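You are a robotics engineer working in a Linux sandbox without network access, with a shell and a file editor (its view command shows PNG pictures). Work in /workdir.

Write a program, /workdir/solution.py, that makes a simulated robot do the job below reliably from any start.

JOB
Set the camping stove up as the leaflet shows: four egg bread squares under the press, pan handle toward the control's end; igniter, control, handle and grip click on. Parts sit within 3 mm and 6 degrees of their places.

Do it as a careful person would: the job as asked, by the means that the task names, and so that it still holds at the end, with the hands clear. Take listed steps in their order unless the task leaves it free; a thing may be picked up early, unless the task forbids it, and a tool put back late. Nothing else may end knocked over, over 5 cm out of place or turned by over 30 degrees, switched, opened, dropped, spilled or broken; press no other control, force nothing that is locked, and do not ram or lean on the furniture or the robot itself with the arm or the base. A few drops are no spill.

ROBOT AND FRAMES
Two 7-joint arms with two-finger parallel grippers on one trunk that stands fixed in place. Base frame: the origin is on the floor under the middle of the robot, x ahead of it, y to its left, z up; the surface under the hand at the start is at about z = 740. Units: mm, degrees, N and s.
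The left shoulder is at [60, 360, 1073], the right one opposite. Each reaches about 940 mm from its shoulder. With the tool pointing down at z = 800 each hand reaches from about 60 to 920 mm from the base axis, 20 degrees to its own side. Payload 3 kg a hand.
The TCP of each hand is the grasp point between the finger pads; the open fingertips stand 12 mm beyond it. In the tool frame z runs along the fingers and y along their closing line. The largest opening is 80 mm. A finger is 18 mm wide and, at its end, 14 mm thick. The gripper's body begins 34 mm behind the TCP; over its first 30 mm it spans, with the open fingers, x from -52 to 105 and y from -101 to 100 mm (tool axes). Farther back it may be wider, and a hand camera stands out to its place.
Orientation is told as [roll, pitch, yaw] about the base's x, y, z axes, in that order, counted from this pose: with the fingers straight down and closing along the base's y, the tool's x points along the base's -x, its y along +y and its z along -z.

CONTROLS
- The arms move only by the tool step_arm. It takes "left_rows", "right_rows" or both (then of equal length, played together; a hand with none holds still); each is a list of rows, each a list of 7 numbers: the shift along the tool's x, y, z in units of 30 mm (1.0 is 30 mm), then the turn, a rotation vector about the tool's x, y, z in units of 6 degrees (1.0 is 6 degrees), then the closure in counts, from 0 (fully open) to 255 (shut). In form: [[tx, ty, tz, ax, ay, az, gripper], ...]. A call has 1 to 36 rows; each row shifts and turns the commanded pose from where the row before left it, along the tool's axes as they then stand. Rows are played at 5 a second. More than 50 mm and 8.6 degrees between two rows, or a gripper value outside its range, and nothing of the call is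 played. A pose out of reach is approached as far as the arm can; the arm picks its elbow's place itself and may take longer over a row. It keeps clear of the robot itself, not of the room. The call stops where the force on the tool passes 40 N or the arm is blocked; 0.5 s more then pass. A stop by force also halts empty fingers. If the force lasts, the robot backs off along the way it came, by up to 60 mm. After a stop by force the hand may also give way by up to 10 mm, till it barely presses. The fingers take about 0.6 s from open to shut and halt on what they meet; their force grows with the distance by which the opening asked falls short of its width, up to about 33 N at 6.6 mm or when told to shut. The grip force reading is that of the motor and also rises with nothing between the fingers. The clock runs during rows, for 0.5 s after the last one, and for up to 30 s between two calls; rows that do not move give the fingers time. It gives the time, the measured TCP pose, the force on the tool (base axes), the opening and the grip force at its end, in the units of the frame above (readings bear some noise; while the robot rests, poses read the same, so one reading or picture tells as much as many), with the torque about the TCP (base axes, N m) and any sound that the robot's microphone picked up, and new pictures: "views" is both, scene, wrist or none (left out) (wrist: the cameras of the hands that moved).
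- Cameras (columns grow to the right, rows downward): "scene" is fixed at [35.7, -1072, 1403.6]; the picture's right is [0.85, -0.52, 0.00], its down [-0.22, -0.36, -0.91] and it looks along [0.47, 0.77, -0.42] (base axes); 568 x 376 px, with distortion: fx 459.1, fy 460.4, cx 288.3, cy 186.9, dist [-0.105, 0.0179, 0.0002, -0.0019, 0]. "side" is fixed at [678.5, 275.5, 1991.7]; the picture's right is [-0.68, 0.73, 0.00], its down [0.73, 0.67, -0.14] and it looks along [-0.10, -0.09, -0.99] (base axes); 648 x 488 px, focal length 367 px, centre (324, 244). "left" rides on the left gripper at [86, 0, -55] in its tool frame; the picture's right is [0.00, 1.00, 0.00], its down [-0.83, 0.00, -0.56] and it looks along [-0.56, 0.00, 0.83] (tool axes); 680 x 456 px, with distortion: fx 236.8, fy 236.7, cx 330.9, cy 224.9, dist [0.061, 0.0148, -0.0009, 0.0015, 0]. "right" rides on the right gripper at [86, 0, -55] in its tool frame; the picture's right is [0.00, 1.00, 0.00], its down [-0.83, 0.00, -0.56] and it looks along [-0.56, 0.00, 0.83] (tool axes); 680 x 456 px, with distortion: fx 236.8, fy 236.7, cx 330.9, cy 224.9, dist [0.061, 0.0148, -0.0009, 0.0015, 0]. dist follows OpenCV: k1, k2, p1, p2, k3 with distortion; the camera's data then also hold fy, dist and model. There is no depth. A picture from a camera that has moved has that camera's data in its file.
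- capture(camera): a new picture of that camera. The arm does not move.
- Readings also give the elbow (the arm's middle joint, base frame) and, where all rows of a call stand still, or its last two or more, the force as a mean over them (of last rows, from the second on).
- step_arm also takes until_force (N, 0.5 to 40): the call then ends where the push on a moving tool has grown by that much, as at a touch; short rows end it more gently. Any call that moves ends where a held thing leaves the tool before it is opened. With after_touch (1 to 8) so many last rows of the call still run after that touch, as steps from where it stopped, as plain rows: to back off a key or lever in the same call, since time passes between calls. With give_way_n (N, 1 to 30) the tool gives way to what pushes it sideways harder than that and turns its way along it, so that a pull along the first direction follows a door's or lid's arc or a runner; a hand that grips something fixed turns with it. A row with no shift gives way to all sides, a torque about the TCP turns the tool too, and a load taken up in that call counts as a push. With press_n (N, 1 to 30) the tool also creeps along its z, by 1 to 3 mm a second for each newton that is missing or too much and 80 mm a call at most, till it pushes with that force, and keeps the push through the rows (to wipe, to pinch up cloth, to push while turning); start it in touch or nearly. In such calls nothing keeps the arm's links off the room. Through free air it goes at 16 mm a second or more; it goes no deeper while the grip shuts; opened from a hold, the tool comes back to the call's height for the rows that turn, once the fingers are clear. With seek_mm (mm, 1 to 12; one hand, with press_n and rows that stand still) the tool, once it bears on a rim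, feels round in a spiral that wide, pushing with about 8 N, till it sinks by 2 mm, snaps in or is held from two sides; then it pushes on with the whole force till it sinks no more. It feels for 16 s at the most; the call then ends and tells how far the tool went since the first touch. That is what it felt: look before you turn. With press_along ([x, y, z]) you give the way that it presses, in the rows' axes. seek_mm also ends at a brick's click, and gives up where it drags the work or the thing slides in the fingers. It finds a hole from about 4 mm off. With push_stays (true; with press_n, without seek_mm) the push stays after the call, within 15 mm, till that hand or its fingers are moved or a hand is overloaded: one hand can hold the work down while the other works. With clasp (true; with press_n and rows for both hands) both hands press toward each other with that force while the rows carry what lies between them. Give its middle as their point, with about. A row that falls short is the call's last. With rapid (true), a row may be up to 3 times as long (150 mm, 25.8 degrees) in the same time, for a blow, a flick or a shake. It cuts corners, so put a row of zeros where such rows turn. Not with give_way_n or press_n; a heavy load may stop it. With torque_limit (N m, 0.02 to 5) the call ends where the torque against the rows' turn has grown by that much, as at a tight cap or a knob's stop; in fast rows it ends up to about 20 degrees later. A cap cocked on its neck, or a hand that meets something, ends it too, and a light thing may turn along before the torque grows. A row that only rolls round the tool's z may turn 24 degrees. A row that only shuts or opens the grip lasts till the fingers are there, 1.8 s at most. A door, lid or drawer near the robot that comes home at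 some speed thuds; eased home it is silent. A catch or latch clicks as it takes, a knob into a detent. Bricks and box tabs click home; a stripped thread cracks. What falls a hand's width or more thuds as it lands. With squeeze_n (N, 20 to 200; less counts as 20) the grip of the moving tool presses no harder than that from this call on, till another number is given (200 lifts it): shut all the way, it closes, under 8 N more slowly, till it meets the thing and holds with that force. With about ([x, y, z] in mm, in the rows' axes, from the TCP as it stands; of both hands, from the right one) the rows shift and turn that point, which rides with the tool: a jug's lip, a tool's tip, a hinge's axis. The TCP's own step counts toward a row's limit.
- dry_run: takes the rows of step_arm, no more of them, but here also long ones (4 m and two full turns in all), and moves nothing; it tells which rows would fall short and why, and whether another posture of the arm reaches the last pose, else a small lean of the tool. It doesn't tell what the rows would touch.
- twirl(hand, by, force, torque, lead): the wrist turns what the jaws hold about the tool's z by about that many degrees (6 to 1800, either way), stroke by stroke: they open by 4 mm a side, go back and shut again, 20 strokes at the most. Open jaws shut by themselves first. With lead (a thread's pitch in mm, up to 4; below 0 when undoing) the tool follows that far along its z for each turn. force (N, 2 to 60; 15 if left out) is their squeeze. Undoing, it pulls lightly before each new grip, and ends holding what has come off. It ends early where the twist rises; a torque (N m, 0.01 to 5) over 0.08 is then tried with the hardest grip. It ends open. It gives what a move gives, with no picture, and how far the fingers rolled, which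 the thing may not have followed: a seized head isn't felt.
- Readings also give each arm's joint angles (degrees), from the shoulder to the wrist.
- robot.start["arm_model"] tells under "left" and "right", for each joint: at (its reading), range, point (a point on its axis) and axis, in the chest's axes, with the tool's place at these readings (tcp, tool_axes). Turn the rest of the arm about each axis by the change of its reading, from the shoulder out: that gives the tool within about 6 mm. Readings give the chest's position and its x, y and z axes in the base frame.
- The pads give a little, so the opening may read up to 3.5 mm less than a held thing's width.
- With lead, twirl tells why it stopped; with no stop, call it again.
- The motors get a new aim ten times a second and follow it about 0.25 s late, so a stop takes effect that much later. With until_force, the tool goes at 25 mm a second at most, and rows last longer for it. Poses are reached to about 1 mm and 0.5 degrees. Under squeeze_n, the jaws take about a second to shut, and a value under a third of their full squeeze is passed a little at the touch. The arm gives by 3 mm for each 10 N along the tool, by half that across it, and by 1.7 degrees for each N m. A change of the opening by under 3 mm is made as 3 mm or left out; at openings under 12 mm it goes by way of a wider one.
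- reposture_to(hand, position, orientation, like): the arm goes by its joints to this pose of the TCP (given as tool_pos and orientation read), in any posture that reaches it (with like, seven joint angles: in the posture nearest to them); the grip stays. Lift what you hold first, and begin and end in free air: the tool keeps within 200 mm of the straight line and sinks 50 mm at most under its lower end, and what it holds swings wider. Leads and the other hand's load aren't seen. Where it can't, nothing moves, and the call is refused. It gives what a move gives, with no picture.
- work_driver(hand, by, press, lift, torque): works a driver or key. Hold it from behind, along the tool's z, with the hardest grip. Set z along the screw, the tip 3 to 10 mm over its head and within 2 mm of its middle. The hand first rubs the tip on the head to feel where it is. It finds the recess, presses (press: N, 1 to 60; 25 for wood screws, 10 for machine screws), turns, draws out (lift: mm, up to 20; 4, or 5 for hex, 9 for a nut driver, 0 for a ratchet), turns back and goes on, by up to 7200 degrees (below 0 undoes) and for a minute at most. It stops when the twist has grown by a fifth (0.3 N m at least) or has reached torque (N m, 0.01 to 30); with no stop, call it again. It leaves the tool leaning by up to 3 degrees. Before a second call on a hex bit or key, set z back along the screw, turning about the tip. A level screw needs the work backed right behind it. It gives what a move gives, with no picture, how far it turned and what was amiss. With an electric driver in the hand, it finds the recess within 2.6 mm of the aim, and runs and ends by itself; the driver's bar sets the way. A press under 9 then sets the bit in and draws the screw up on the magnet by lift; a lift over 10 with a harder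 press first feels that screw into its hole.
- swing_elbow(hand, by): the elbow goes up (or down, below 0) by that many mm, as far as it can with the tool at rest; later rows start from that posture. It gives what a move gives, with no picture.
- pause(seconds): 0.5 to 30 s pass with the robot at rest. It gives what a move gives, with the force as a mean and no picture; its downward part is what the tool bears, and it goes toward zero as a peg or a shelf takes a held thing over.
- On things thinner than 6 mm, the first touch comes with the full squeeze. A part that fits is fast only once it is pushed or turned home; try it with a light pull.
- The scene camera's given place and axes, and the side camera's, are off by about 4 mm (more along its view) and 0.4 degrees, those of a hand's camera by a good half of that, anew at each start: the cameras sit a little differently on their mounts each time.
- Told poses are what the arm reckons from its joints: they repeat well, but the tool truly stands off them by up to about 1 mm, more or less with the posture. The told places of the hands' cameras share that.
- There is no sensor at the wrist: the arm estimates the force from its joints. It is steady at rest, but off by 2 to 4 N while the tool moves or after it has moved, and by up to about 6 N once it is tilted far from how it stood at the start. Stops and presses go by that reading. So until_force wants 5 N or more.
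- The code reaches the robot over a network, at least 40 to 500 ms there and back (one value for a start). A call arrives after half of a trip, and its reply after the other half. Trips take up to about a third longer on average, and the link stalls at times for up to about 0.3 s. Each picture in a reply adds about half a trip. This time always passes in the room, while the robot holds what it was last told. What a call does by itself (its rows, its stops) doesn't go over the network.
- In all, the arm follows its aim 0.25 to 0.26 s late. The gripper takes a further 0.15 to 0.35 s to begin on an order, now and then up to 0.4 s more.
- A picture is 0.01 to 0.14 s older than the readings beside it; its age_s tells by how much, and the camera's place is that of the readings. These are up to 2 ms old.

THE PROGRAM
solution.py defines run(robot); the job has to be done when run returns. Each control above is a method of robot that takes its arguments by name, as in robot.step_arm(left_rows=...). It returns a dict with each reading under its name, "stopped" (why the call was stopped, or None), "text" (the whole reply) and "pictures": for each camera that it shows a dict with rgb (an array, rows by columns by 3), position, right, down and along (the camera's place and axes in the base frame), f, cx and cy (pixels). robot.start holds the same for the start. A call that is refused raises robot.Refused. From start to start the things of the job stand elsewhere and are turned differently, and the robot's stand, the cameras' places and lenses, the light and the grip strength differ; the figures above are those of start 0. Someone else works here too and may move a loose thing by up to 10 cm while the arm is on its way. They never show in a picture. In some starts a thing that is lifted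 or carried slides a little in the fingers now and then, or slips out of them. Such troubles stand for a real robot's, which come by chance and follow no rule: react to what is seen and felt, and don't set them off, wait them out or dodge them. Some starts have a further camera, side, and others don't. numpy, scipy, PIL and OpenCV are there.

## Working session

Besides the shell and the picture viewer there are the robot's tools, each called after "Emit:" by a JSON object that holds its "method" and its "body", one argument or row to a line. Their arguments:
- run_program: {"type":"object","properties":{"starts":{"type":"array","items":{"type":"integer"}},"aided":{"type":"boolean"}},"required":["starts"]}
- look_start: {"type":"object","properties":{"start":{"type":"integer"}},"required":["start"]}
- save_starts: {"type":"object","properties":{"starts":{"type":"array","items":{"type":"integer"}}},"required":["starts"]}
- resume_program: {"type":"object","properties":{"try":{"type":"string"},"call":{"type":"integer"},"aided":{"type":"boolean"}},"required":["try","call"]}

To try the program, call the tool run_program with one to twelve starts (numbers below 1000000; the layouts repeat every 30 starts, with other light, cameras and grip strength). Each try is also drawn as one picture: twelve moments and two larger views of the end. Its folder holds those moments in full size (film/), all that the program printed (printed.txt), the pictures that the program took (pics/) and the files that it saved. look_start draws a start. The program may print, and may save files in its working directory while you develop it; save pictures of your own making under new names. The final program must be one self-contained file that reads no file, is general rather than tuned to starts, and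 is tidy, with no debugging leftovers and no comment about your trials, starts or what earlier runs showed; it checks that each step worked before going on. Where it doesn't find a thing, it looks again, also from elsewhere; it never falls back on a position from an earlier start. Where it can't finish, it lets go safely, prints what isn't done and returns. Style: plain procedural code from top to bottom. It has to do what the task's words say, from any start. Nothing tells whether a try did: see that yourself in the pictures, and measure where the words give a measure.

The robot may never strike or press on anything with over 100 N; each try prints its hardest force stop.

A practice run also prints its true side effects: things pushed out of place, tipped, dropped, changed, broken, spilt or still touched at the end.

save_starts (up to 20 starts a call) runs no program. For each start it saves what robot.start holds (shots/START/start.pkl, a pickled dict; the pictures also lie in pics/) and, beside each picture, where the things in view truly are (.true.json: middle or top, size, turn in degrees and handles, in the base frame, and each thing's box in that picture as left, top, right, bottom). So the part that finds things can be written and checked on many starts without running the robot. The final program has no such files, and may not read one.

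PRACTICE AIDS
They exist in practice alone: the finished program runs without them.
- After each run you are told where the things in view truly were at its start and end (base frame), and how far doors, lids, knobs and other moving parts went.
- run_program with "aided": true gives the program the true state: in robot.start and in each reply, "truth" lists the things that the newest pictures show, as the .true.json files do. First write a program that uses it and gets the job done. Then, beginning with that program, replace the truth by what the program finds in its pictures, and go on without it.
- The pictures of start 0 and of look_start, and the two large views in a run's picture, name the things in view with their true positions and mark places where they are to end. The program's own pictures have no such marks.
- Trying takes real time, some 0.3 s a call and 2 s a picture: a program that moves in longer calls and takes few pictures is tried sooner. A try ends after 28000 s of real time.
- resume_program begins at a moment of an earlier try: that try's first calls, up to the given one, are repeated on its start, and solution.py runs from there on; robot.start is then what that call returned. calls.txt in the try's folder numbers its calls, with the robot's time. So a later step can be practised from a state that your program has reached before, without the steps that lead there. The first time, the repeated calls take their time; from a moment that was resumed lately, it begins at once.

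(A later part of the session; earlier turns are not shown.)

```bash
cd /workdir && cat src/c_find.py src/d_arm.py
```

```text
# ---------------------------------------------------------------- finding the parts on the table

CELL = 2.5
MAP_X, MAP_Y = np.arange(150, 1150, CELL), np.arange(-800, 800, CELL)
MAP = np.stack(np.broadcast_arrays(MAP_X[:, None], MAP_Y, 0.0), -1).astype(np.float32)
LEAFLET_LEAN = 0.65


def cell_of(points):
    i = np.clip((points[..., 0] - MAP_X[0]) / CELL + 0.5, 0, len(MAP_X) - 1).astype(int)
    j = np.clip((points[..., 1] - MAP_Y[0]) / CELL + 0.5, 0, len(MAP_Y) - 1).astype(int)
    return i, j


def brush(size):
    n = 2 * round(size / CELL) + 1
    return cv2.getStructuringElement(cv2.MORPH_ELLIPSE, (n, n))


def ramp(value, start, end):
    return np.clip((value - start) / (end - start), 0, 1)


def add_tones(view):
    """Grades each pixel from 0 to 1 for each tone, with the bare table's colour as the reference."""
    log = np.log(cv2.GaussianBlur(view['rgb'].astype(np.float32), (0, 0), 1.0) + 6)
    colour = np.dstack([log[..., 0] - log[..., 1], log[..., 1] - log[..., 2], log.mean(2)])
    table = (MAP[::6, ::6] + TABLE * UP).reshape(-1, 3)
    table = table[in_sight(view, table) & (np.linalg.norm(table - view['at'][:3, 3], axis=1) < 520)]
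    seen = sample(colour, project(view, table)[None])[0]
    warm = seen[(seen[:, 0] > 0.13) & (seen[:, 0] < 0.5)]
    red, yellow, light = np.moveaxis(colour - np.median(warm if len(warm) > 20 else seen, 0), -1, 0)
    not_green = ramp(red, -0.5, -0.38)
    view['tones'] = dict(
        grey=ramp(red, -0.1, -0.18) * ramp(yellow, 0.05, -0.08) * ramp(light, -0.6, -0.1) * not_green,
        dark=ramp(red, -0.03, -0.14) * ramp(yellow, 0.2, 0) * ramp(light, 0.25, -0.25) * not_green,
        yellow=ramp(red, -0.04, -0.11) * ramp(yellow, 0.05, 0.2) * not_green,
        brass=ramp(yellow, 0.3, 0.5) * ramp(red, -0.14, -0.07) * ramp(red, 0.35, 0.2),
        red=ramp(red, 0.35, 0.6),
        brown=ramp(red - 0.3 * yellow, 0.05, 0.12) * ramp(red, 0.5, 0.3),
        wood=ramp(abs(red - 0.3 * yellow), 0.12, 0.08) * ramp(abs(yellow), 0.42, 0.32) * ramp(red, -0.17, -0.12))
    view['planes'] = {}


def plane(view, z):
    """The pixel of each map cell at height z, and how much this view counts there."""
    z = round(z / 4) * 4
    if z not in view['planes']:
        points = MAP[::2, ::2] + z * UP
        pixels = cv2.resize(project(view, points).astype(np.float32), MAP.shape[1::-1])
        reach = np.linalg.norm(MAP + z * UP - view['at'][:3, 3], axis=-1)
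        view['planes'][z] = pixels, (sample(view['free'], pixels) * (300 / reach) ** 6).astype(np.float32)
    return view['planes'][z]


def tone_map(views, tone, z):
    total, weights = 0, 0.002
    for view in views:
        pixels, weight = plane(view, z)
        total, weights = total + sample(view['tones'][tone], pixels) * weight, weights + weight
    return total / weights


def relief(name, T):
    """The part's top surface as a height map over the table."""
    top = np.zeros(MAP.shape[:2], np.float32)
    for s in SHAPES[kind(name)]:
        if tilt(T) > 10:
            rim = carry(T, np.vstack([loop(s, z, 0, 3)[0] for z in (s['z0'], s['z1'])]))
            patch = cv2.fillConvexPoly(0 * top, cv2.convexHull(np.int32(np.transpose(cell_of(rim)[::-1]))), 1)
            top = np.maximum(top, patch * rim[:, 2].max())
            continue
        (i0, i1), (j0, j1) = cell_of(T[:3, 3] + radius(name) * vec(-1.1, 1.1)[:, None])
        d = beyond(s, carry(inverse(T @ s['at']), MAP[i0:i1, j0:j1] + T[2, 3] * UP))
        top[i0:i1, j0:j1] = np.maximum(top[i0:i1, j0:j1], ((d < 0.5) & (d > -s['wall'] - 0.5)) * (T[2, 3] + s['z1']))
    return top


def tone_kernels(name, yaw):
    """For each tone and height of the part, a kernel: that tone on the part, and not round it."""
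    n = int((radius(name) + 12) / CELL)
    grid = np.stack(np.broadcast_arrays(np.arange(-n, n + 1)[:, None], np.arange(-n, n + 1), 0), -1) * CELL
    shape = [block(12, 7, 1, 0, 8, tone='grey')] if name == 'igniter' else SHAPES[name]
    areas, near = {}, np.full(grid.shape[:2], np.inf)
    for s in shape:
        d = beyond(s, carry(inverse(flat(0, 0, 0, yaw) @ s['at']), grid))
        d = np.maximum(d, -s['wall'] - d)
        near = np.minimum(near, d)
        if s['tone']:
            areas[s['tone'], s['z1']] = areas.get((s['tone'], s['z1']), False) | (d < 0)
    around = (near > 4) & (near < 12)
    share = {key: area.sum() ** 0.25 for key, area in areas.items()}
    return {key: (area / area.sum() - around / around.sum()) * share[key] / sum(share.values())
            for key, area in areas.items()}


def candidates(name, views, allowed, floor, number):
    """The places where the part's tones fit best, as (score, pose)."""
    period = 180 if name == 'igniter' else PERIOD[name]
    yaws = np.arange(0, max(period, 1), 6 if radius(name) > 60 else 15)
    maps, best, best_yaw = {}, np.zeros(allowed.shape, np.float32), np.zeros(allowed.shape)
    for yaw in yaws:
        score = 0
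        for (tone, z), kernel in tone_kernels(name, yaw).items():
            if (tone, z) not in maps:
                maps[tone, z] = tone_map(views, tone, floor + z)
            score = score + cv2.filter2D(maps[tone, z], -1, kernel.astype(np.float32))
        best_yaw[score > best] = yaw
        best = np.maximum(best, score)
    best *= allowed
    found = []
    for _ in range(number):
        i, j = np.unravel_index(np.argmax(best), best.shape)
        if best[i, j] < 0.1:
            break
        found.append((best[i, j], flat(MAP_X[i], MAP_Y[j], floor, best_yaw[i, j])))
        cv2.circle(best, (int(j), int(i)), round(max(0.4 * radius(name), 14) / CELL), 0, -1)
    return found


def best_views(views, T, number=4):
    place = T[None, :3, 3] + 10 * UP
    worth = [(0.3 + in_sight(view, place)[0]) * (sample(view['frame'], project(view, place)[None])[0, 0] + 0.1)
             / np.linalg.norm(place - view['at'][:3, 3]) for view in views]
    return [views[k] for k in np.argsort(worth)[::-1][:number]]


def locate(name, views, allowed, others, number=1, floor=TABLE):
    """Up to number poses of a part in the views, the most convincing first."""
    results = []
    for score, T in candidates(name, views, allowed, floor, number + 3):
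        guesses = [T @ flat(0, 0, 0, yaw) for yaw in ((0, 180) if name == 'stove' else (0,))]
        if name in LYING:
            guesses += [T @ flat(0, 0, 0, yaw) @ LYING[name] for yaw in range(0, 360, 180 if name == 'igniter' else 40)]
        fits = []
        for guess in guesses:
            turns = 20 if tilt(guess) > 45 else 9 if PERIOD[name] else 0
            fits.append(fit(name, guess, best_views(views, T), (6, 6, 0, 0, 0, turns), others=others, tries=250))
        T, support = max(fits, key=lambda f: f[1])
        results.append((score * support, support, T))
    results.sort(key=lambda r: -r[0])
    chosen = []
    for merit, support, T in results:
        if merit > 0.07 and support > 0.22 and all(apart(T, other) > radius(name) for other in chosen):
            chosen.append(T)
    return chosen[:number]


def silhouettes(view, things):
    mask = np.zeros(view['free'].shape, np.float32)
    for name, T in things:
        pixels = project(view, carry(T, hull(name, 8)))
        if np.abs(pixels).max() < 3000:
            cv2.fillConvexPoly(mask, cv2.convexHull(pixels.round().astype(np.int32)), 1)
    return cv2.dilate(mask, np.ones((7, 7)))


def bare_table(views):
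    """Where any view shows the table's wood."""
    bare = np.zeros(MAP.shape[:2], np.uint8)
    for view in views:
        pixels, weight = plane(view, TABLE)
        wood = np.uint8((sample(view['tones']['wood'], pixels) > 0.5) & (weight > 0.004))
        bare |= cv2.morphologyEx(wood, cv2.MORPH_OPEN, brush(3))
    return bare


def map_walls(views):
    """The heights of the walls and of the leaflets, which lean back from the edge of the bare table."""
    bare = cv2.morphologyEx(bare_table(views), cv2.MORPH_OPEN, brush(10))
    _, labels, stats, _ = cv2.connectedComponentsWithStats(bare)
    bare = (labels > 0) & (stats[labels, cv2.CC_STAT_AREA] * CELL ** 2 > 6000)
    rear, left = MAP_X[bare.sum(1) > 12].max(), MAP_Y[bare.sum(0) > 40].max()
    far = np.where(bare, MAP_X[:, None], 0).max(0)
    screened = (far < rear - 120) & (MAP_Y < left - 250)
    foot = np.median(far[screened & (np.abs(MAP_Y) < 200)]) if screened[np.abs(MAP_Y) < 200].any() else rear
    screened = np.uint8((far < foot + 30) & (MAP_Y < left - 250))[None]
    screened = cv2.morphologyEx(screened, cv2.MORPH_OPEN, np.ones((1, 50), np.uint8))[0]
    room = TABLE + np.clip((MAP[..., 0] - foot) / LEAFLET_LEAN, 0, 285) * screened
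    room[(MAP[..., 0] > rear) | (MAP[..., 1] > left)] = 3000
    return room.astype(np.float32)


def map_clutter(views, walls, things):
    """The heights of things that are no part of the job: whatever no view shows to be empty."""
    shown = np.zeros(MAP.shape[:2])
    for view in views:
        pixels, weight = plane(view, TABLE)
        shown += (weight > 0.01) * (1 - sample(silhouettes(view, things), pixels))
    taken = np.uint8((shown > 0.9) & (bare_table(views) == 0) & (walls <= TABLE) & (MAP[..., 0] > 330))
    for name, T in things:
        taken &= cv2.dilate(relief(name, T), brush(6)) == 0
    taken = cv2.morphologyEx(taken, cv2.MORPH_OPEN, brush(5)) > 0
    points, top = MAP[taken], np.full(taken.sum(), TABLE + 90.0)
    for z in TABLE + np.arange(85, 0, -5):
        for view in views if len(points) else ():
            pixels = project(view, points + z * UP)[:, None]
            wood = cv2.erode(view['tones']['wood'], np.ones((3, 3))) * view['free']
            top[sample(wood, pixels)[:, 0] > 0.5] = z
    labels = cv2.connectedComponents(np.uint8(taken))[1][taken]
    for label in np.unique(labels):
        top[labels == label] = np.minimum(top[labels == label], np.percentile(top[labels == label], 30) + 20)
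    clutter = np.full(MAP.shape[:2], TABLE, np.float32)
    clutter[taken] = top
    return clutter


def open_table(walls, things):
    """The cells where the middle of a further part can lie."""
    top = walls
    for name, T in things:
        top = np.maximum(top, cv2.morphologyEx(relief(name, T), cv2.MORPH_CLOSE, brush(1)))
    return cv2.dilate(top, brush(6)) <= TABLE


# ---------------------------------------------------------------- reach and clearance

UPPER_ARM, FOREARM, ELBOW_KINK, WRIST_OFFSET, TOOL_LENGTH = 326.6, 392.8, np.radians(12.1), 88.0, 206.9
LEVELS = vec(0, 2.5, 5, 7.5, 12.5, 20, 32.5, 50, 65, 80)

# Balls that hold the hand (tool x, y, z, radius), and the radii of those along the arm.
HAND_BALLS = np.array([(0, y, -64, 40) for y in (-72, -36, 0, 36, 72)]
                      + [(-34, 0, -62, 26), (92, 0, -60, 26), (55, 0, -82, 24), (0, -18, -10, 26), (0, 18, -10, 26)]
                      + [(0, 0, -135, 50), (0, 0, -175, 50), (60, 0, -140, 32)], float)
ARM_RADII = vec(50, 65, 65, 65, 65, 65, 80)


def dot(a, b):
    return (a * b).sum(-1, keepdims=True)


def spread(T, points):
    """The points under each of the poses T."""
    return points @ T[:, :3, :3].transpose(0, 2, 1) + T[:, None, :3, 3]


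def posture(hand, T):
    """For tool poses, elbow up: the margin to the arm's limits, the last joint's angle and balls along the arm."""
    shoulder, z = W['shoulder'][hand], T[:, :3, 2]
    hub = T[:, :3, 3] - TOOL_LENGTH * z
    axis = unit(unit((hub - shoulder) * [1, 1, 0]) - 0.6 * UP)
    for _ in range(10):
        outward = unit(axis - dot(axis, z) * z)
        wrist = hub - WRIST_OFFSET * outward
        span = np.linalg.norm(wrist - shoulder, axis=1, keepdims=True)
        level = unit((wrist - shoulder) * [1, 1, 0])
        bend = np.arccos(np.clip((FOREARM ** 2 + span ** 2 - UPPER_ARM ** 2) / (2 * FOREARM * span), -1, 1))
        slope = np.arcsin((wrist - shoulder)[:, 2:] / span) - bend
        axis = unit(axis + np.cos(slope - ELBOW_KINK) * level + np.sin(slope - ELBOW_KINK) * UP)
    forearm = FOREARM * (np.cos(slope) * level + np.sin(slope) * UP)
    hinge = unit(np.cross(axis, z))
    twist, flex = (np.degrees(np.arccos(np.clip(c, -1, 1))) for c in (dot(hinge, np.cross(UP, level)), dot(axis, z)))
    roll = SIDE[hand] * np.degrees(np.arctan2(-dot(outward, T[:, :3, 1]), -dot(outward, T[:, :3, 0])))
    roll = wrap(roll + 45) - 45
    margin = np.hstack([UPPER_ARM + FOREARM - 2 - span, span - 230, 110 - twist, flex - 16, 160 - flex,
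                        158 - abs(roll + 45)]).min(1)
    links = [hub - 20 * z, wrist - 60 * hinge, wrist + 60 * hinge] + [wrist - f * forearm for f in (0.2, 0.45, 0.7, 1)]
    return margin, roll[:, 0], np.stack(links, 1)


def arm_balls(hand, T):
    centres = np.concatenate([spread(T, HAND_BALLS[:, :3]), posture(hand, T)[2]], 1)
    return centres, np.r_[HAND_BALLS[:, 3], ARM_RADII]


def arms_apart(hand, T, other):
    """How far the arm at each of the poses T stays from the other arm, whose tool is at other."""
    (mine, radii), (others, _) = arm_balls(hand, T), arm_balls(partner(hand), other[None])
    return (np.linalg.norm(mine[:, :, None] - others[0], axis=-1) - radii[:, None] - radii).min((1, 2))


def box_skin(box, step):
    axes = [np.linspace(lo, hi, int(np.ceil((hi - lo) / step)) + 1) for lo, hi in box]
    points = np.array(list(itertools.product(*axes)))
    return points[((points == points.min(0)) | (points == points.max(0))).any(1) & (points[:, 2] > points[:, 2].min())]


def body_points():
    shell = box_skin(((-20, 20), (-102, 102), (-106, -34)), 10)
    shell[:, 0] *= 1 + 0.6 * ramp(shell[:, 2], -34, -75)
    shell = shell[(shell[:, 2] > -62) | (np.abs(shell[:, 1]) > 95) | (shell[:, 2] < -95)]
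    wrist = [loop(disc(45, 0, 0), z, 0, 18)[0] for z in (-110, -135, -160, -185)]
    return np.vstack([shell, *wrist, box_skin(((-52, -28), (-13, 13), (-84, -43)), 10),
                      box_skin(((75, 109), (-12, 12), (-80, -48)), 10),
                      box_skin(((28, 75), (-8, 8), (-90, -72)), 18), box_skin(((45, 90), (-25, 25), (-170, -118)), 26)])


def finger_points(narrow, wide):
    """Points on the space that the fingers sweep between two openings."""
    one = np.vstack([box_skin((x, (narrow / 2 + y[0], wide / 2 + y[1]), z), 6 if z[1] > 0 else 11)
                     for x, y, z in FINGER_BOXES])
    return np.vstack([one, one * [1, -1, 1]])


BODY = body_points()


def obstacles(things, skip=()):
    """The height map of the room and the things, widened by each of LEVELS."""
    top = W['room']
    for name, T in things.items():
        if name not in skip:
            top = np.maximum(top, relief(name, T))
    maps = [top]
    for k in range(1, len(LEVELS)):
        maps.append(cv2.dilate(top, brush(LEVELS[k])) if LEVELS[k] < 25
                    else cv2.dilate(maps[-1], brush(LEVELS[k] - LEVELS[k - 1])))
    return np.dstack(maps)


def clearance(heights, points, depth=7, upward=1):
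    """How far points stay from the obstacles; upward scales what a gap above a surface counts."""
    above = upward * (points[..., 2:].astype(np.float32) - heights[(*cell_of(points), slice(depth))])
    return np.maximum(above, np.float32([-1e9, *LEVELS[:depth - 1]])).min(-1)


def rooms(hand, T, heights, fingers, strain=0):
    """For each tool pose: the margins of the joints, the arm's links, the hand's body and the fingers."""
    result = np.full((len(T), 4), -1.0)
    result[:, 0], _, links = posture(hand, T)
    result[:, 1] = (clearance(heights, links, len(LEVELS)) - ARM_RADII).min(1)
    for part in np.array_split(np.flatnonzero((result[:, :2] >= -strain).all(1)), len(T) // 200 + 1):
        result[part, 2] = clearance(heights, spread(T[part], BODY)).min(1)
        result[part, 3] = clearance(heights, spread(T[part], fingers), 6, 3).min(1)
    return result


# ---------------------------------------------------------------- moving

def partner(hand):
    return 'left' if hand == 'right' else 'right'


def tool(hand):
    angles = W['last'][hand + '_orientation']
    return pose(W['last'][hand + '_tool_pos'], Rotation.from_euler('xyz', angles, degrees=True).as_matrix() @ DOWN)


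def opening(hand):
    return W['last'][hand + '_finger_gap']


def state_of(hand, T):
    """A tool pose as position, lean and yaw, with the yaw wound the way that the last joint allows."""
    axis = np.cross(-UP, T[:3, 2])
    lean = unit(axis) * np.degrees(np.arctan2(np.linalg.norm(axis), -T[2, 2]))
    yaw = heading((turn(-lean) @ T[:3, :3] @ DOWN)[:, 0])
    near = SIDE[hand] * posture(hand, T[None])[1][0] + heading(T[:3, 3] - W['shoulder'][hand])
    return np.r_[T[:3, 3], lean[:2], near + wrap(yaw - near)]


def poses_of(states):
    T = np.tile(np.eye(4), (len(states), 1, 1))
    T[:, :3, :3] = turn(np.c_[states[:, 3:5], 0 * states[:, 5]]) @ turn(states[:, 5:] * UP) @ DOWN
    T[:, :3, 3] = states[:, :3]
    return T


def between(states, pace):
    """Evenly spaced states through the given ones, one for each row."""
    steps = [states[0][None]]
    for a, b in zip(states, states[1:]):
        n = int(np.ceil(max(np.linalg.norm((b - a)[:3]) / pace, np.linalg.norm((b - a)[3:]) / 7.5)))
        steps.append(np.linspace(a, b, n + 1)[1:])
    return np.vstack(steps)


def command(control, **arguments):
    try:
        W['last'] = W['last'] | dict(heard=None) | getattr(W['robot'], control)(**arguments)
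    except W['robot'].Refused as refusal:
        raise RuntimeError(f'{control} was refused: {refusal}')


def send(hand, rows, **options):
    """Plays rows and returns why the arm stopped, if it did."""
    for k in range(0, len(rows), 36):
        batch = [[*map(float, row), W['closure'][hand]] for row in rows[k:k + 36]]
        command('step_arm', **{hand + '_rows': batch}, **options)
        W['clicked'] |= 'snap' in str(W['last'].get('heard'))
        if W['last']['stopped']:
            return W['last']['stopped']
    return None


def follow(hand, states, pace=28, **options):
    states = between([state_of(hand, tool(hand)), *states], pace)
    T = poses_of(states)
    steps = inverse(T[:-1]) @ T[1:]
    if not len(steps):
        return None
    turns = Rotation.from_matrix(steps[:, :3, :3]).as_rotvec(degrees=True)
    stop = send(hand, np.vstack([np.c_[steps[:, :3, 3] / 30, turns / 6], np.zeros(6)]), **options)
    if stop and 'left the tool' in stop:
        # A soft or sliding part sets this stop off too, so the camera has the last word.
        if W['load']:
            check_load(look(hand))
        reached = np.argmin(np.linalg.norm(states - state_of(hand, tool(hand)), axis=1))
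        return follow(hand, states[min(reached + 1, len(states) - 1):], 1.1 * pace, **options)
    if stop and 'until_force' not in options:
        raise RuntimeError(f'the {hand} arm was stopped: {stop}')
    return stop


def move(hand, *stops, pace=28, **options):
    """Moves the tool in straight lines through the given poses."""
    return follow(hand, [state_of(hand, T) for T in stops], pace, **options)


def rest(hand, rows=1, **options):
    return send(hand, np.zeros((rows, 6)), **options)


def set_gap(hand, gap):
    W['closure'][hand] = int(round(255 * (1 - min(gap, 80) / 80)))
    rest(hand)


def lift_elbow(hand):
    """Turning the tool swings the elbow aside, out of the space that was found free for it."""
    links = posture(hand, tool(hand)[None])[2][0]
    if np.linalg.norm(W['last'][hand + '_elbow'] - links[-1]) > 35:
        command('swing_elbow', hand=hand, by=100)
    like = list(W['last'][hand + '_joint angles'])
    if abs(like[2]) > 14 and tool(hand)[2, 3] > 950:
        like[0], like[2] = float(-SIDE[hand] * heading(links[3] - W['shoulder'][hand])), 0.0
        with contextlib.suppress(RuntimeError):
            command('reposture_to', hand=hand, position=list(W['last'][hand + '_tool_pos']),
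                    orientation=list(W['last'][hand + '_orientation']), like=like)


def routes(hand, start, end):
    """Ways from one state to another, the plainest first: up, across and down."""
    middle = (start + end) / 2
    home = vec(560, 140 * SIDE[hand], 0, 0, 0, 0)
    low, high = sorted((start[2], end[2]))
    levels = min(high, max(low, 1010)) + vec(0, 30, 70, -30, -60, 120, -90, 180, -120, -150)
    for z in [*levels[levels >= low], low]:
        a, b = (np.r_[s[:2], z, s[3:]] for s in (start, end))
        yield [a, b]
        for pull in (0, 0.5, 1):
            spot = np.r_[middle[:2] + pull * (home - middle)[:2], z, 0, 0]
            yield [a, np.r_[spot, middle[5]], b]
            yield [a, np.r_[spot, start[5]], np.r_[spot, end[5]], b]


def room_along(hand, states, heights, load):
    """The least room along a way. What is tight at one of its ends is put up with near that end."""
    T = poses_of(states)
    room = np.c_[rooms(hand, T, heights, finger_points(opening(hand), opening(hand)), 30),
                 arms_apart(hand, T, tool(partner(hand))), clearance(heights, spread(T, load)).min(1)]
    near = np.linalg.norm(states[:, None, :2] - states[[0, -1], :2], axis=-1) < 60
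    room[(near[..., None] & (room[:, None] >= room[[0, -1]] - [2, 0, 1, 1, 1, 1])).any(1)] = 99
    return room[:, 2:].min() if room[:, 0].min() > -2 and room[:, 1].min() >= 0 else 0


def travel(hand, target, load=np.zeros((1, 3))):
    """Takes the tool to target along a way that is free for the arm, the hand and the points load."""
    start, end = state_of(hand, tool(hand)), state_of(hand, target)
    heights = obstacles(W['things'])
    best, best_room = None, 0
    for way in routes(hand, start, end):
        room = room_along(hand, between([start, *way, end], 15), heights, load)
        if room > best_room:
            best, best_room = way, room
        if best_room >= 20:
            break
    if best_room < 5:
        raise RuntimeError(f'there is no free way for the {hand} hand')
    states = between([start, *best, end], 27)[1:]
    for part in np.array_split(states, len(states) // 11 + 1):
        follow(hand, part)
        lift_elbow(hand)


def parking(hand):
    return pose((400, 370 * SIDE[hand], 1150), attitude())


def park(hand):
    if np.linalg.norm(tool(hand) - parking(hand)) > 20:
        travel(hand, parking(hand))


def get_ready(hand, gap):
    park(partner(hand))
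    set_gap(hand, gap)


def look(hand):
    command('capture', camera=hand)
    return make_view(W['last']['pictures'][hand], hand, tool(hand), opening(hand))
```

```bash
cd /workdir && cat src/e_plan.py src/f_survey.py
```

```text
# ---------------------------------------------------------------- choosing grips

# The jaws' opening on each part. The soft bread is held by this opening, the rest by force.
WIDTH = dict(igniter=13, control=33, bowl=3, base=53, ring=55, cover=55, stand=5, pan=3, handle=22, bread=48.6,
             press=22, grip=33)
CLICKS = ('igniter', 'control', 'handle', 'grip')
PITCHES = (0, 5, 10, 15, 20, 30, 38, -10, -17, -28)
# The ways to hold a lying part: x and z of the point between the pads, yaw, opening and further pitches.
LYING_HOLDS = dict(igniter=[(2.8, 0, 0, 13, (42,)), (2.8, 0, 180, 13, ()), (0, 0, 90, 26, ()), (0, 0, 270, 26, ())],
                   grip=[(4, 17, 0, 33, (47,)), (4, 17, 180, 33, ()), (-3, 17, 90, 27, ()), (-3, 17, 270, 27, ())])
OPEN_BY, LOOSE_BY = 17, 6
DETOUR = 12.0


def pinch(x, y, z, yaw, pitch, roll, gap, floor=0.0):
    """The tool's pose with the pads' middle at the point, or as much higher as the open fingers need."""
    R = attitude(yaw, pitch, roll)
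    depth = np.abs(R[2]) @ [9, (gap + OPEN_BY) / 2 + 14.4, 9]
    return pose(vec(x, y, max(z, floor + depth + 2)) - 3 * R[:, 2], R)


def holds(name):
    """The ways to hold an upright part: the point between the pads, yaw, roll, opening and a price.

    Those with a price of 5 or more serve only to fetch it.
    """
    gap = WIDTH[name]
    if name == 'bowl':
        return [(0, 78.5 * side, 13, 0, -9 * side, gap, 0) for side in (-1, 1)]
    if name == 'pan':
        return [(*(spin(yaw) @ vec(0, 78 * side, 17)), yaw, -9 * side, gap, 0)
                for yaw in (0, 90, 180, 270) for side in (-1, 1) if (spin(yaw) @ vec(0, side, 0))[0] < 0.5]
    if name == 'stand':
        return [(r, r, 42, yaw, 0, gap, r - 38.5 > 0) for r in (38, 45) for yaw in (45, 225)]
    if name == 'handle':
        return [(x, 0, 11, yaw, roll, gap, 5 * (x > 0) + abs(roll) / 2) for yaw in (0, 180)
                for x in (0, 35, 65, 95) for roll in ((0, -12, 12) if x else (0,))]
    if name == 'bread':
        return ([(x, 0, 15.5, 0, roll, gap, abs(x) / 5 + abs(roll)) for x in (0, -11, 11) for roll in (0, -8, 8)]
                + [(0, 0, 15.5, yaw, 0, 62, 10) for yaw in (39, 45, 51)])
    z = dict(grip=19, ring=11, cover=14).get(name, 12)
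    return [(0, 0, z, yaw, roll, gap, abs(roll)) for yaw in range(0, dict(control=360, press=90).get(name, 1), 15)
            for roll in ((0, -9, 9) if name in ('base', 'control', 'grip') else (0,))]


def grips(name):
    """All grips of a part: the tool's pose in the part's frame as it takes it and as it then holds it."""
    found = []
    for (x, y, z, yaw, roll, gap, price), pitch in itertools.product(holds(name), PITCHES):
        hold = pinch(x, y, z, yaw, pitch, roll, gap, 9 if name == 'press' else 0)
        fits = price < 5 and abs(pitch) <= (20 if name in CLICKS + ('bread',) else 38)
        price += (pitch / 14) ** 2 * (1.5 if pitch < 0 else 1)
        found.append(dict(take=hold, hold=hold, gap=gap, fits=fits, price=price))
    # The closing jaws swing a lying part into line; a steep slant serves to stand it up.
    for (x, z, yaw, gap, steep), swing in itertools.product(LYING_HOLDS.get(name, ()), (0, -20, 20)):
        for pitch in (0, 15, 30, -15) + (() if swing else steep):
            take, hold = (inverse(LYING[name]) @ pinch(x, 0, z, yaw + s, pitch, 0, gap, -0.7) for s in (swing, 0))
            found.append(dict(take=take, hold=hold, gap=gap, fits=False,
                              price=(pitch / 25) ** 2 + abs(swing) / 2 + yaw % 180 / 10))
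    return [grip for grip in found if not inside(name, carry(grip['take'], BODY), 4).any()]


def variants(name, T):
    """The poses in which the part would look just as it does at T."""
    step = 360 if tilt(T) > 45 or name == 'control' else PERIOD[name] or 15
    return np.array([T @ flat(0, 0, 0, yaw) for yaw in range(0, 360, step)])


def rate(name, T, tools, gaps, heights, open_by):
    """For each hand and each tool pose in the part's frame: the lowest cost at T, and the part's pose for it.

    Little room costs more, and so does a pose like those at which the hand has failed more than once.
    """
    turned = variants(name, T)
    costs = np.empty((len(SIDE), len(tools), len(turned)))
    for (side, hand), gap in itertools.product(enumerate(SIDE), np.unique(gaps)):
        poses = (turned[None] @ tools[gaps == gap, None]).reshape(-1, 4, 4)
        joints, links, body, tips = rooms(hand, poses, heights, finger_points(gap, gap + open_by)).T
        free = (joints >= 0) & (links >= 0) & (body >= 5) & (tips >= 2.5) & (poses[:, 2, 2] < -0.6)
        far = free & (SIDE[hand] * poses[:, 1, 3] < -50)
        free[far] = arms_apart(hand, poses[far] + pose(110 * UP) - np.eye(4), parking(partner(hand))) > 25
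        cost = (10 / np.clip(tips, 1, 7.5) + 30 / np.clip(body, 1, 20) + 20 / np.clip(joints + 3, 1, 40)
                + 6 / np.clip(links + 3, 1, 20) + np.maximum(-SIDE[hand] * poses[:, 1, 3] - 100, 0) / 50 - 3.6)
        setbacks = sum(np.linalg.norm((poses - at) * [1, 1, 1, 0.01], axis=(1, 2)) < 0.8
                       for by, at in W['failed'] if by == hand)
        cost += 4 * np.maximum(setbacks - 1, 0)
        costs[side, gaps == gap] = np.where(free, cost, np.inf).reshape(-1, len(turned))
    return costs.min(2), turned[costs.argmin(2)]


def layovers(name, things, heights):
    """Poses in which a part can be set down in the open, to be taken anew."""
    free = np.uint8(heights[..., 0] <= TABLE)
    room = np.minimum(cv2.distanceTransform(free, cv2.DIST_L2, 5) * CELL, 150)
    room = room * ((MAP[..., 0] > 400) & (MAP[..., 0] < 740) & (np.abs(MAP[..., 1]) < 380))
    room -= np.linalg.norm(MAP - vec(560, -100, 0), axis=-1) / 15
    middle = flat(-51.5 if name == 'handle' else 0, 0, 0)
    rests = [flat(0, 0, 0, yaw) @ middle for yaw in range(0, 360 if name == 'control' else max(PERIOD[name], 1), 30)]
    if tilt(things.get(name, middle)) > 45:
        rests += [flat(0, 0, 0, yaw) @ LYING[name] for yaw in range(0, 360, 30)]
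    places = []
    for _ in range(3):
        i, j = np.unravel_index(np.argmax(room), room.shape)
        if room[i, j] > np.linalg.norm(carry(rests[-1], hull(name))[:, :2], axis=1).max():
            places += [flat(MAP_X[i], MAP_Y[j], TABLE) @ rest for rest in rests]
        cv2.circle(room, (int(j), int(i)), round(130 / CELL), 0, -1)
    if name == 'igniter':
        places += [things['stove'] @ flat(x, y, 57.8) for x, y in ((85, 55), (45, -62), (-92, 60), (-92, -60))]
    return places


def fingertip(R, gap):
    """From the TCP, the lowest point of the shut fingers, or of the upper one if they are open."""
    upper = np.sign(R[2, 1] + 1e-9) * (gap / 2 + vec(0, 14.4))
    corners = np.array([(x, y, 12) for x in (-9, 9) for y in (upper if gap else (-14.4, 14.4))]) @ R.T
    return corners[corners[:, 2] < corners[:, 2].min() + 0.5].mean(0)


def brace(hand, at_tool, heights, spare=0):
    """How the other hand can hold the pan down while this one is at at_tool; None if it can't."""
    leans = [attitude(yaw, pitch) for yaw in range(0, 360, 15) for pitch in (0, 10, 20, -10)]
    poses = np.array([seat('pan') @ pose(vec(-42, y, 3.6) - fingertip(R, 0), R) for R in leans for y in (-22, 22)])
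    joints, links, body, tips = rooms(partner(hand), poses + pose(4 * UP) - np.eye(4), heights, finger_points(0, 0)).T
    room = np.min([arms_apart(partner(hand), poses, moved(at_tool, up * UP)) for up in (-50, 0, 50)], 0)
    free = (joints >= spare) & (links >= 0) & (body >= 5) & (tips >= 2.5) & (room >= 7 + spare)
    return poses[np.argmax(np.where(free, np.minimum(room, 45) - 1000 * poses[:, 2, 2], -np.inf))] if free.any() else None


def plan(name, things, goal, avoid=None):
    """The next move of a part: to goal if one grip serves, else to a layover. None if no grip reaches it.

    With avoid, a map of later obstacles, it goes to a layover from which it can be fetched then.
    """
    part = kind(name)
    options = grips(part)
    taken, held, gaps, price, fits = (np.array([grip[key] for grip in options])
                                      for key in ('take', 'hold', 'gap', 'price', 'fits'))
    below = dict(cover='ring', bread='pan').get(part)
    heights = obstacles(things, [name, below if part == 'cover' and apart(things[name], goal) < 15 else None])
    take, sources = rate(part, things[name], taken, gaps, heights, OPEN_BY)
    take += price
    if not np.isfinite(take).any():
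        return None
    finish, goals = rate(part, goal, held, gaps, obstacles(things, [name, below]), LOOSE_BY)
    finish[:, ~fits] = np.inf
    for side, k in np.argwhere(np.isfinite(finish)) if part == 'handle' else ():
        if brace(list(SIDE)[side], goals[side, k] @ held[k], heights, 8) is None:
            finish[side, k] = np.inf
    ends = [(finish, goals)] if avoid is None else []
    if avoid is not None or (take + finish).min() > DETOUR:
        heights = heights if avoid is None else np.maximum(heights, avoid)
        stops = [rate(part, T, held, gaps, heights, OPEN_BY) for T in layovers(part, things, heights)]
        onward = finish
        for _ in range(2 if stops else 0):
            values = [DETOUR + (cost + price + onward).min() for cost, _ in stops]
            onward = np.minimum(finish, np.min([cost + value for (cost, _), value in zip(stops, values)], 0))
        ends += [(cost + values[k], turned) for k, (cost, turned) in enumerate(stops)]
    totals = np.array([take + cost for cost, _ in ends])
    if not np.isfinite(totals).any():
        return None
    end, side, k = np.unravel_index(np.argmin(totals), totals.shape)
    return dict(options[k], hand=list(SIDE)[side], source=sources[side, k], target=ends[end][1][side, k],
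                final=ends[end][1] is goals, cost=totals.min())


def plan_drag(name, things):
    """For a part that no grip reaches: how a fingertip on its top can draw it nearer.

    The farther behind the part's middle the fingertip bears, the less it can tip it.
    """
    T, heights = things[name], obstacles(things, [name])
    top = relief(name, T)
    crest = top > top.max() - 2.5
    inner = cv2.erode(np.uint8(crest), brush(5)) > 0
    spots = np.dstack([MAP[..., :2], top])[inner if inner.any() else crest]
    middle = spots.mean(0)
    outside = carry(T, hull(name))
    outside = outside[outside[:, 2] > T[2, 3] + 4]
    best = dict(merit=-np.inf)
    for hand, bearing, gap in itertools.product(SIDE, (0, -25, 25, -60, 60), (0, 20, 27, 32)):
        way = -spin(bearing) @ unit((middle - vec(450, 0.7 * middle[1], 0)) * [1, 1, 0])
        shifts = np.arange(0, 91, 10)[:, None] * way
        shifts = shifts[np.cumprod(clearance(heights, outside + shifts[:, None], 4).min(1) >= 0) > 0]
        axis = np.cross(unit((middle - W['shoulder'][hand]) * [1, 1, 0]), UP)
        leans = np.array([pose(-fingertip(R, gap), R) for angle in (0, 15, 20, 24, 28, 32, 36) for yaw in range(0, 360, 8)
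                          for R in [turn(axis * angle) @ attitude(yaw)]])
        fingers = finger_points(gap, gap)
        for share in (0.85, 0.7, 0.5, 0.3, 0.1):
            depth, aside = (spots - middle) @ -way, np.abs(np.cross(spots - middle, way)[:, 2])
            poses = leans + pose(spots[np.argmin(np.abs(depth - np.quantile(depth, share)) + 0.3 * aside)]) - np.eye(4)
            poses = poses[posture(hand, poses)[0] >= 0]
            points = carry(inverse(T), spread(poses, fingers))
            poses = poses[~(inside(name, points, 2) & (points @ T[2, :3] < middle[2] - T[2, 3] - 2)).any(1)]
            strokes = np.zeros(len(poses), int)
            for k, shift in enumerate(shifts):
                going = np.flatnonzero(strokes == k)
                joints, links, body, tips = rooms(hand, poses[going] + pose(shift) - np.eye(4), heights, fingers).T
                strokes[going[(joints >= 0) & (links >= 0) & (body >= 4) & (tips >= 2.5)]] += 1
            merit = strokes + 16 * share + 5 * poses[:, 2, 2] ** 2 - abs(bearing) / 20 - gap / 20
            for k in np.flatnonzero(strokes > 2):
                if merit[k] > best['merit']:
                    best = dict(merit=merit[k], hand=hand, gap=gap, start=poses[k], shift=shifts[strokes[k] - 1])
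    return best if 'hand' in best else None
# ---------------------------------------------------------------- keeping track of the things

# Where the hands look from (x, y, z, yaw, pitch): first the whole table, then from other sides.
OUTLOOKS = dict(left=[(560, 330, 1010, 0, 18), (740, 330, 1000, 0, 10), (720, 90, 1000, 0, 12), (540, 90, 1010, 0, 16)],
                right=[(560, -280, 1010, 0, 18), (740, -280, 1000, 0, 10), (620, -400, 1010, 0, 12)])
SECOND_OUTLOOKS = dict(left=[(420, 330, 980, 0, 0), (640, 60, 990, -100, 5), (760, 200, 990, -150, 10)],
                       right=[(420, -120, 980, 0, 0), (620, -120, 990, 100, 5), (780, -200, 970, 30, 5)])

# The leaflet's steps: on what each part is centred, and its place in that thing's frame.
CELLS = [(x * 37.5, y * 37.5, 3.6) for x in (-1, 1) for y in (-1, 1)]
SEATS = {'igniter': ('stove', (-30, -40, 62)), 'control': ('stove', (88, -55, 59)), 'bowl': ('stove', (-30, 0, 58)),
         'base': ('stove', (-30, 0, 62)), 'ring': ('stove', (-30, 0, 80)), 'cover': ('stove', (-30, 0, 86)),
         'stand': ('stove', (-30, 0, 61)), 'pan': ('stove', (-30, 0, 108.3)), 'handle': ('pan', (100, 0, 23.3)),
         **{f'bread {k + 1}': ('pan', cell) for k, cell in enumerate(CELLS)},
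         'press': ('pan', (0, 0, 21.5)), 'grip': ('press', (0, 0, 21))}
PALE = ('igniter', 'base')

# The share of its edges that has to show for a thing to count as seen.
CONVINCING = dict.fromkeys(SHAPES, 0.32) | dict(igniter=0.16, control=0.25, grip=0.25, base=0.25, stove=0.4)


def seat(name):
    """Where a part belongs, by the present place of what carries it."""
    carrier, place = SEATS[name]
    base = W['things'][carrier] if carrier in W['fitted'] else seat(carrier)
    if kind(name) in ('bread', 'press'):
        # Halfway between where the pan is and where it belongs, they sit well by either.
        base = (base + seat('pan')) / 2
    return base @ flat(*place)


def besides(name):
    return [thing for thing in W['things'].items() if thing[0] != name]


def read_mark(view, T):
    """The control's pose, turned so that its y axis runs along the white mark; None if that doesn't show."""
    across, along = np.arange(-3.5, 3.6, 0.25), np.arange(5, 11.6, 0.5)
    strip = np.stack(np.broadcast_arrays(across, along[:, None], height('control')), -1)
    turned = [T @ flat(0, 0, 0, yaw) for yaw in range(0, 360, 5)]
    lines = [sample(view['soft'], project(view, carry(M, strip[:, 14:15]))).min(2).mean() for M in turned]
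    T, ground = turned[np.argmax(lines)], np.median(lines)
    for _ in range(3):
        bright = sample(view['soft'], project(view, carry(T, strip)), cv2.INTER_CUBIC).min(2)
        peak = bright.max(1, keepdims=True)
        if peak.min() < 1.25 * ground or not in_sight(view, carry(T, strip[:, 14])).all():
            return None
        weight = np.maximum(bright - (0.7 * ground + 0.3 * peak), 0)
        slope, shift = np.polyfit(along, weight @ across / weight.sum(1), 1)
        T = T @ flat(0, 0, 0, -np.degrees(np.arctan(slope)))
    return T if abs(shift) < 2.5 and abs(slope) < 0.02 else None


def pin_contrast(view, T):
    """How plainly the view shows the igniter's thin pin where the pose T has it."""
    eye = view['at'][:3, 3]
    axis = carry(T, np.arange(26, 29.6, 0.5)[:, None] * UP)
    across = unit(np.cross(T[:3, 2], axis[0] - eye))
    shown = in_sight(view, axis) & ~hidden(axis, eye, [('igniter', T)])
    strip = axis[:, None] + np.arange(-3.25, 3.3, 0.25)[:, None] * across
    profile = (np.log(sample(view['soft'], project(view, strip)) + 1) * shown[:, None, None]).mean(0)
    left, middle, right = profile[:-16], profile[8:-8], profile[16:]
    return (np.linalg.norm(middle - (left + right) / 2, axis=1) - np.linalg.norm(left - right, axis=1) / 2).max()


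def oriented(name, T, views):
    """The pose T with what the outline doesn't tell: where the control's mark and the igniter's pin point."""
    views = best_views(views, T)
    if name == 'control':
        return next((M for M in (read_mark(view, T) for view in views) if M is not None), T)
    if name == 'igniter' and tilt(T) > 45:
        reverse = T @ pose(24 * UP, turn([180, 0, 0]))
        return reverse if sum(pin_contrast(view, reverse) - pin_contrast(view, T) for view in views) > 0.03 else T
    return T


def yellow_top(T, view):
    """Whether the view shows a bread's colour at T; the ribs and walls of the pan can pass for its edges."""
    add_tones(view)
    top = carry(T, loop(SHAPES['bread'][0], height('bread'), 5, 4)[0])
    top = top[in_sight(view, top)]
    return len(top) < 5 or sample(view['tones']['yellow'], project(view, top)[None]).mean() > 0.15


def measure(name, T, views, slack=6.0, others=None):
    """The pose of a thing that rests at about T, or None if the views don't show it there."""
    turns = 0 if not PERIOD[kind(name)] and tilt(T) < 45 else min(12, 60 * slack / radius(name))
    T, support = fit(name, T, views, (slack, slack, 0, 0, 0, turns), others=besides(name) if others is None else others)
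    if support < CONVINCING[kind(name)]:
        return None
    if kind(name) == 'bread' and not yellow_top(T, views[0]):
        return None
    return oriented(name, T, views)


def update(name, T):
    """Notes a thing's new pose; the parts that it carries go with it."""
    change = T @ inverse(W['things'][name])
    for part in W['fitted']:
        if part in SEATS and SEATS[part][0] == name:
            update(part, change @ W['things'][part])
    W['things'][name] = T


def look_round(outlooks):
    views = []
    for hand, places in outlooks.items():
        get_ready(hand, 80)
        for x, y, z, yaw, pitch in places:
            travel(hand, pose((x, y, z), attitude(yaw, pitch)))
            views.append(look(hand))
            add_tones(views[-1])
    return views


def floors(part):
    """The levels on which a loose part may lie, each with the map cells that it covers."""
    near = (MAP[..., 0] > 300) & (MAP[..., 1] > W['things'].get('stove', np.eye(4))[1, 3] - 470)
    yield TABLE, open_table(W['walls'], W['things'].items()) & near
    vacant = open_table(0 * W['walls'], [thing for thing in W['things'].items() if kind(thing[0]) == part])
    for name, level in (('pan', 3.6), ('press', 5.3), ('stove', 57.8)):
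        if name in W['fitted'] and not (name == 'stove' and part in PALE):
            yield W['things'][name][2, 3] + level, vacant & (relief(name, W['things'][name]) > 0)


def find_parts(views):
    """Finds the stove and all loose parts in the views, and returns the names of those that it misses."""
    things = W['things']
    for part in SHAPES:
        names = [name for name in ('stove', *SEATS) if kind(name) == part and name not in things]
        for floor, allowed in floors(part) if names else ():
            for T in locate(part, views, allowed, list(things.items()), len(names), floor) if names else ():
                things[names.pop(0)] = oriented(part, T, views)
    return [name for name in ('stove', *SEATS) if name not in things]


def search_plate(name, views):
    """Seeks a grey part on the stove's grey plate, by its edges alone."""
    stove, others = W['things']['stove'], besides(name)
    attitudes = [np.eye(4)] + [flat(0, 0, 0, yaw) @ LYING[name] for yaw in (0, 45, 90, 135) if name in LYING]
    best, best_support = None, 0.19
    for x, y, A in itertools.product(np.linspace(-93, 93, 8), np.linspace(-60, 60, 6), attitudes):
        guess = stove @ flat(x, y, 62.3 if np.hypot(x + 30, y) < 49 else 57.8) @ A
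        span = (14, 14, 0, 0, 0, 0.3 * tilt(A))
        T, support = fit(name, guess, best_views(views, guess, 7), span, others=others, tries=300)
        body = carry(T, hull(name))
        if support > best_support and not any(inside(thing, carry(inverse(at), body), -1).any() for thing, at in others):
            best, best_support = T, support
    if best is not None:
        W['things'][name] = oriented(name, best, views)


def follow_stove(views):
    """Measures the stove with the parts that it bears, and seeks it nearby if it has been moved."""
    T = W['things']['stove']
    nearby = np.linalg.norm(MAP[..., :2] - T[:2, 3], axis=-1) < 150
    shifts = sorted(itertools.product(range(-100, 101, 25), range(-100, 101, 25), [0]), key=np.linalg.norm)
    for guess in [T] + locate('stove', views, nearby, []) + [moved(T, shift) for shift in shifts]:
        borne = [(name, guess @ inverse(T) @ at) for name, at in besides('stove')]
        seen, support = fit('stove', guess, best_views(views, guess), (13, 13, 0, 0, 0, 10), others=borne)
        if support > 0.5:
            return update('stove', seen)
    raise RuntimeError('the stove is no longer where it was')


def survey():
    """Looks over the table and maps it anew, with a second round of looks if a part doesn't show."""
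    views = look_round(OUTLOOKS)
    if 'walls' not in W:
        W['room'] = W['walls'] = map_walls(views)
    W['things'] = {name: T for name, T in W['things'].items() if name in W['fitted']}
    if 'stove' in W['fitted']:
        follow_stove(views)
    if find_parts(views):
        W['room'] = np.maximum(W['walls'], map_clutter(views, W['walls'], W['things'].items()))
        views += look_round(SECOND_OUTLOOKS)
        for name in find_parts(views):
            if name in PALE and 'stove' in W['things']:
                search_plate(name, views)
    W['room'] = np.maximum(W['walls'], map_clutter(views, W['walls'], W['things'].items()))
    if 'stove' in W['things'] and not W['fitted']:
        W['fitted'].append('stove')


def begin(robot):
    start = robot.start
    W.clear()
    W.update(robot=robot, last=start, lens={}, closure=dict.fromkeys(SIDE, 0), clicked=False, load=None, unsure=True,
             things={}, fitted=[], trying=[], failed=[], room=np.full(MAP.shape[:2], TABLE, np.float32))
    W['shoulder'] = {hand: np.add(start['chest position'], start['arm_model'][hand]['point'][0]) for hand in SIDE}
    for hand in SIDE:
        calibrate(hand, start['pictures'][hand], tool(hand), opening(hand))
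```

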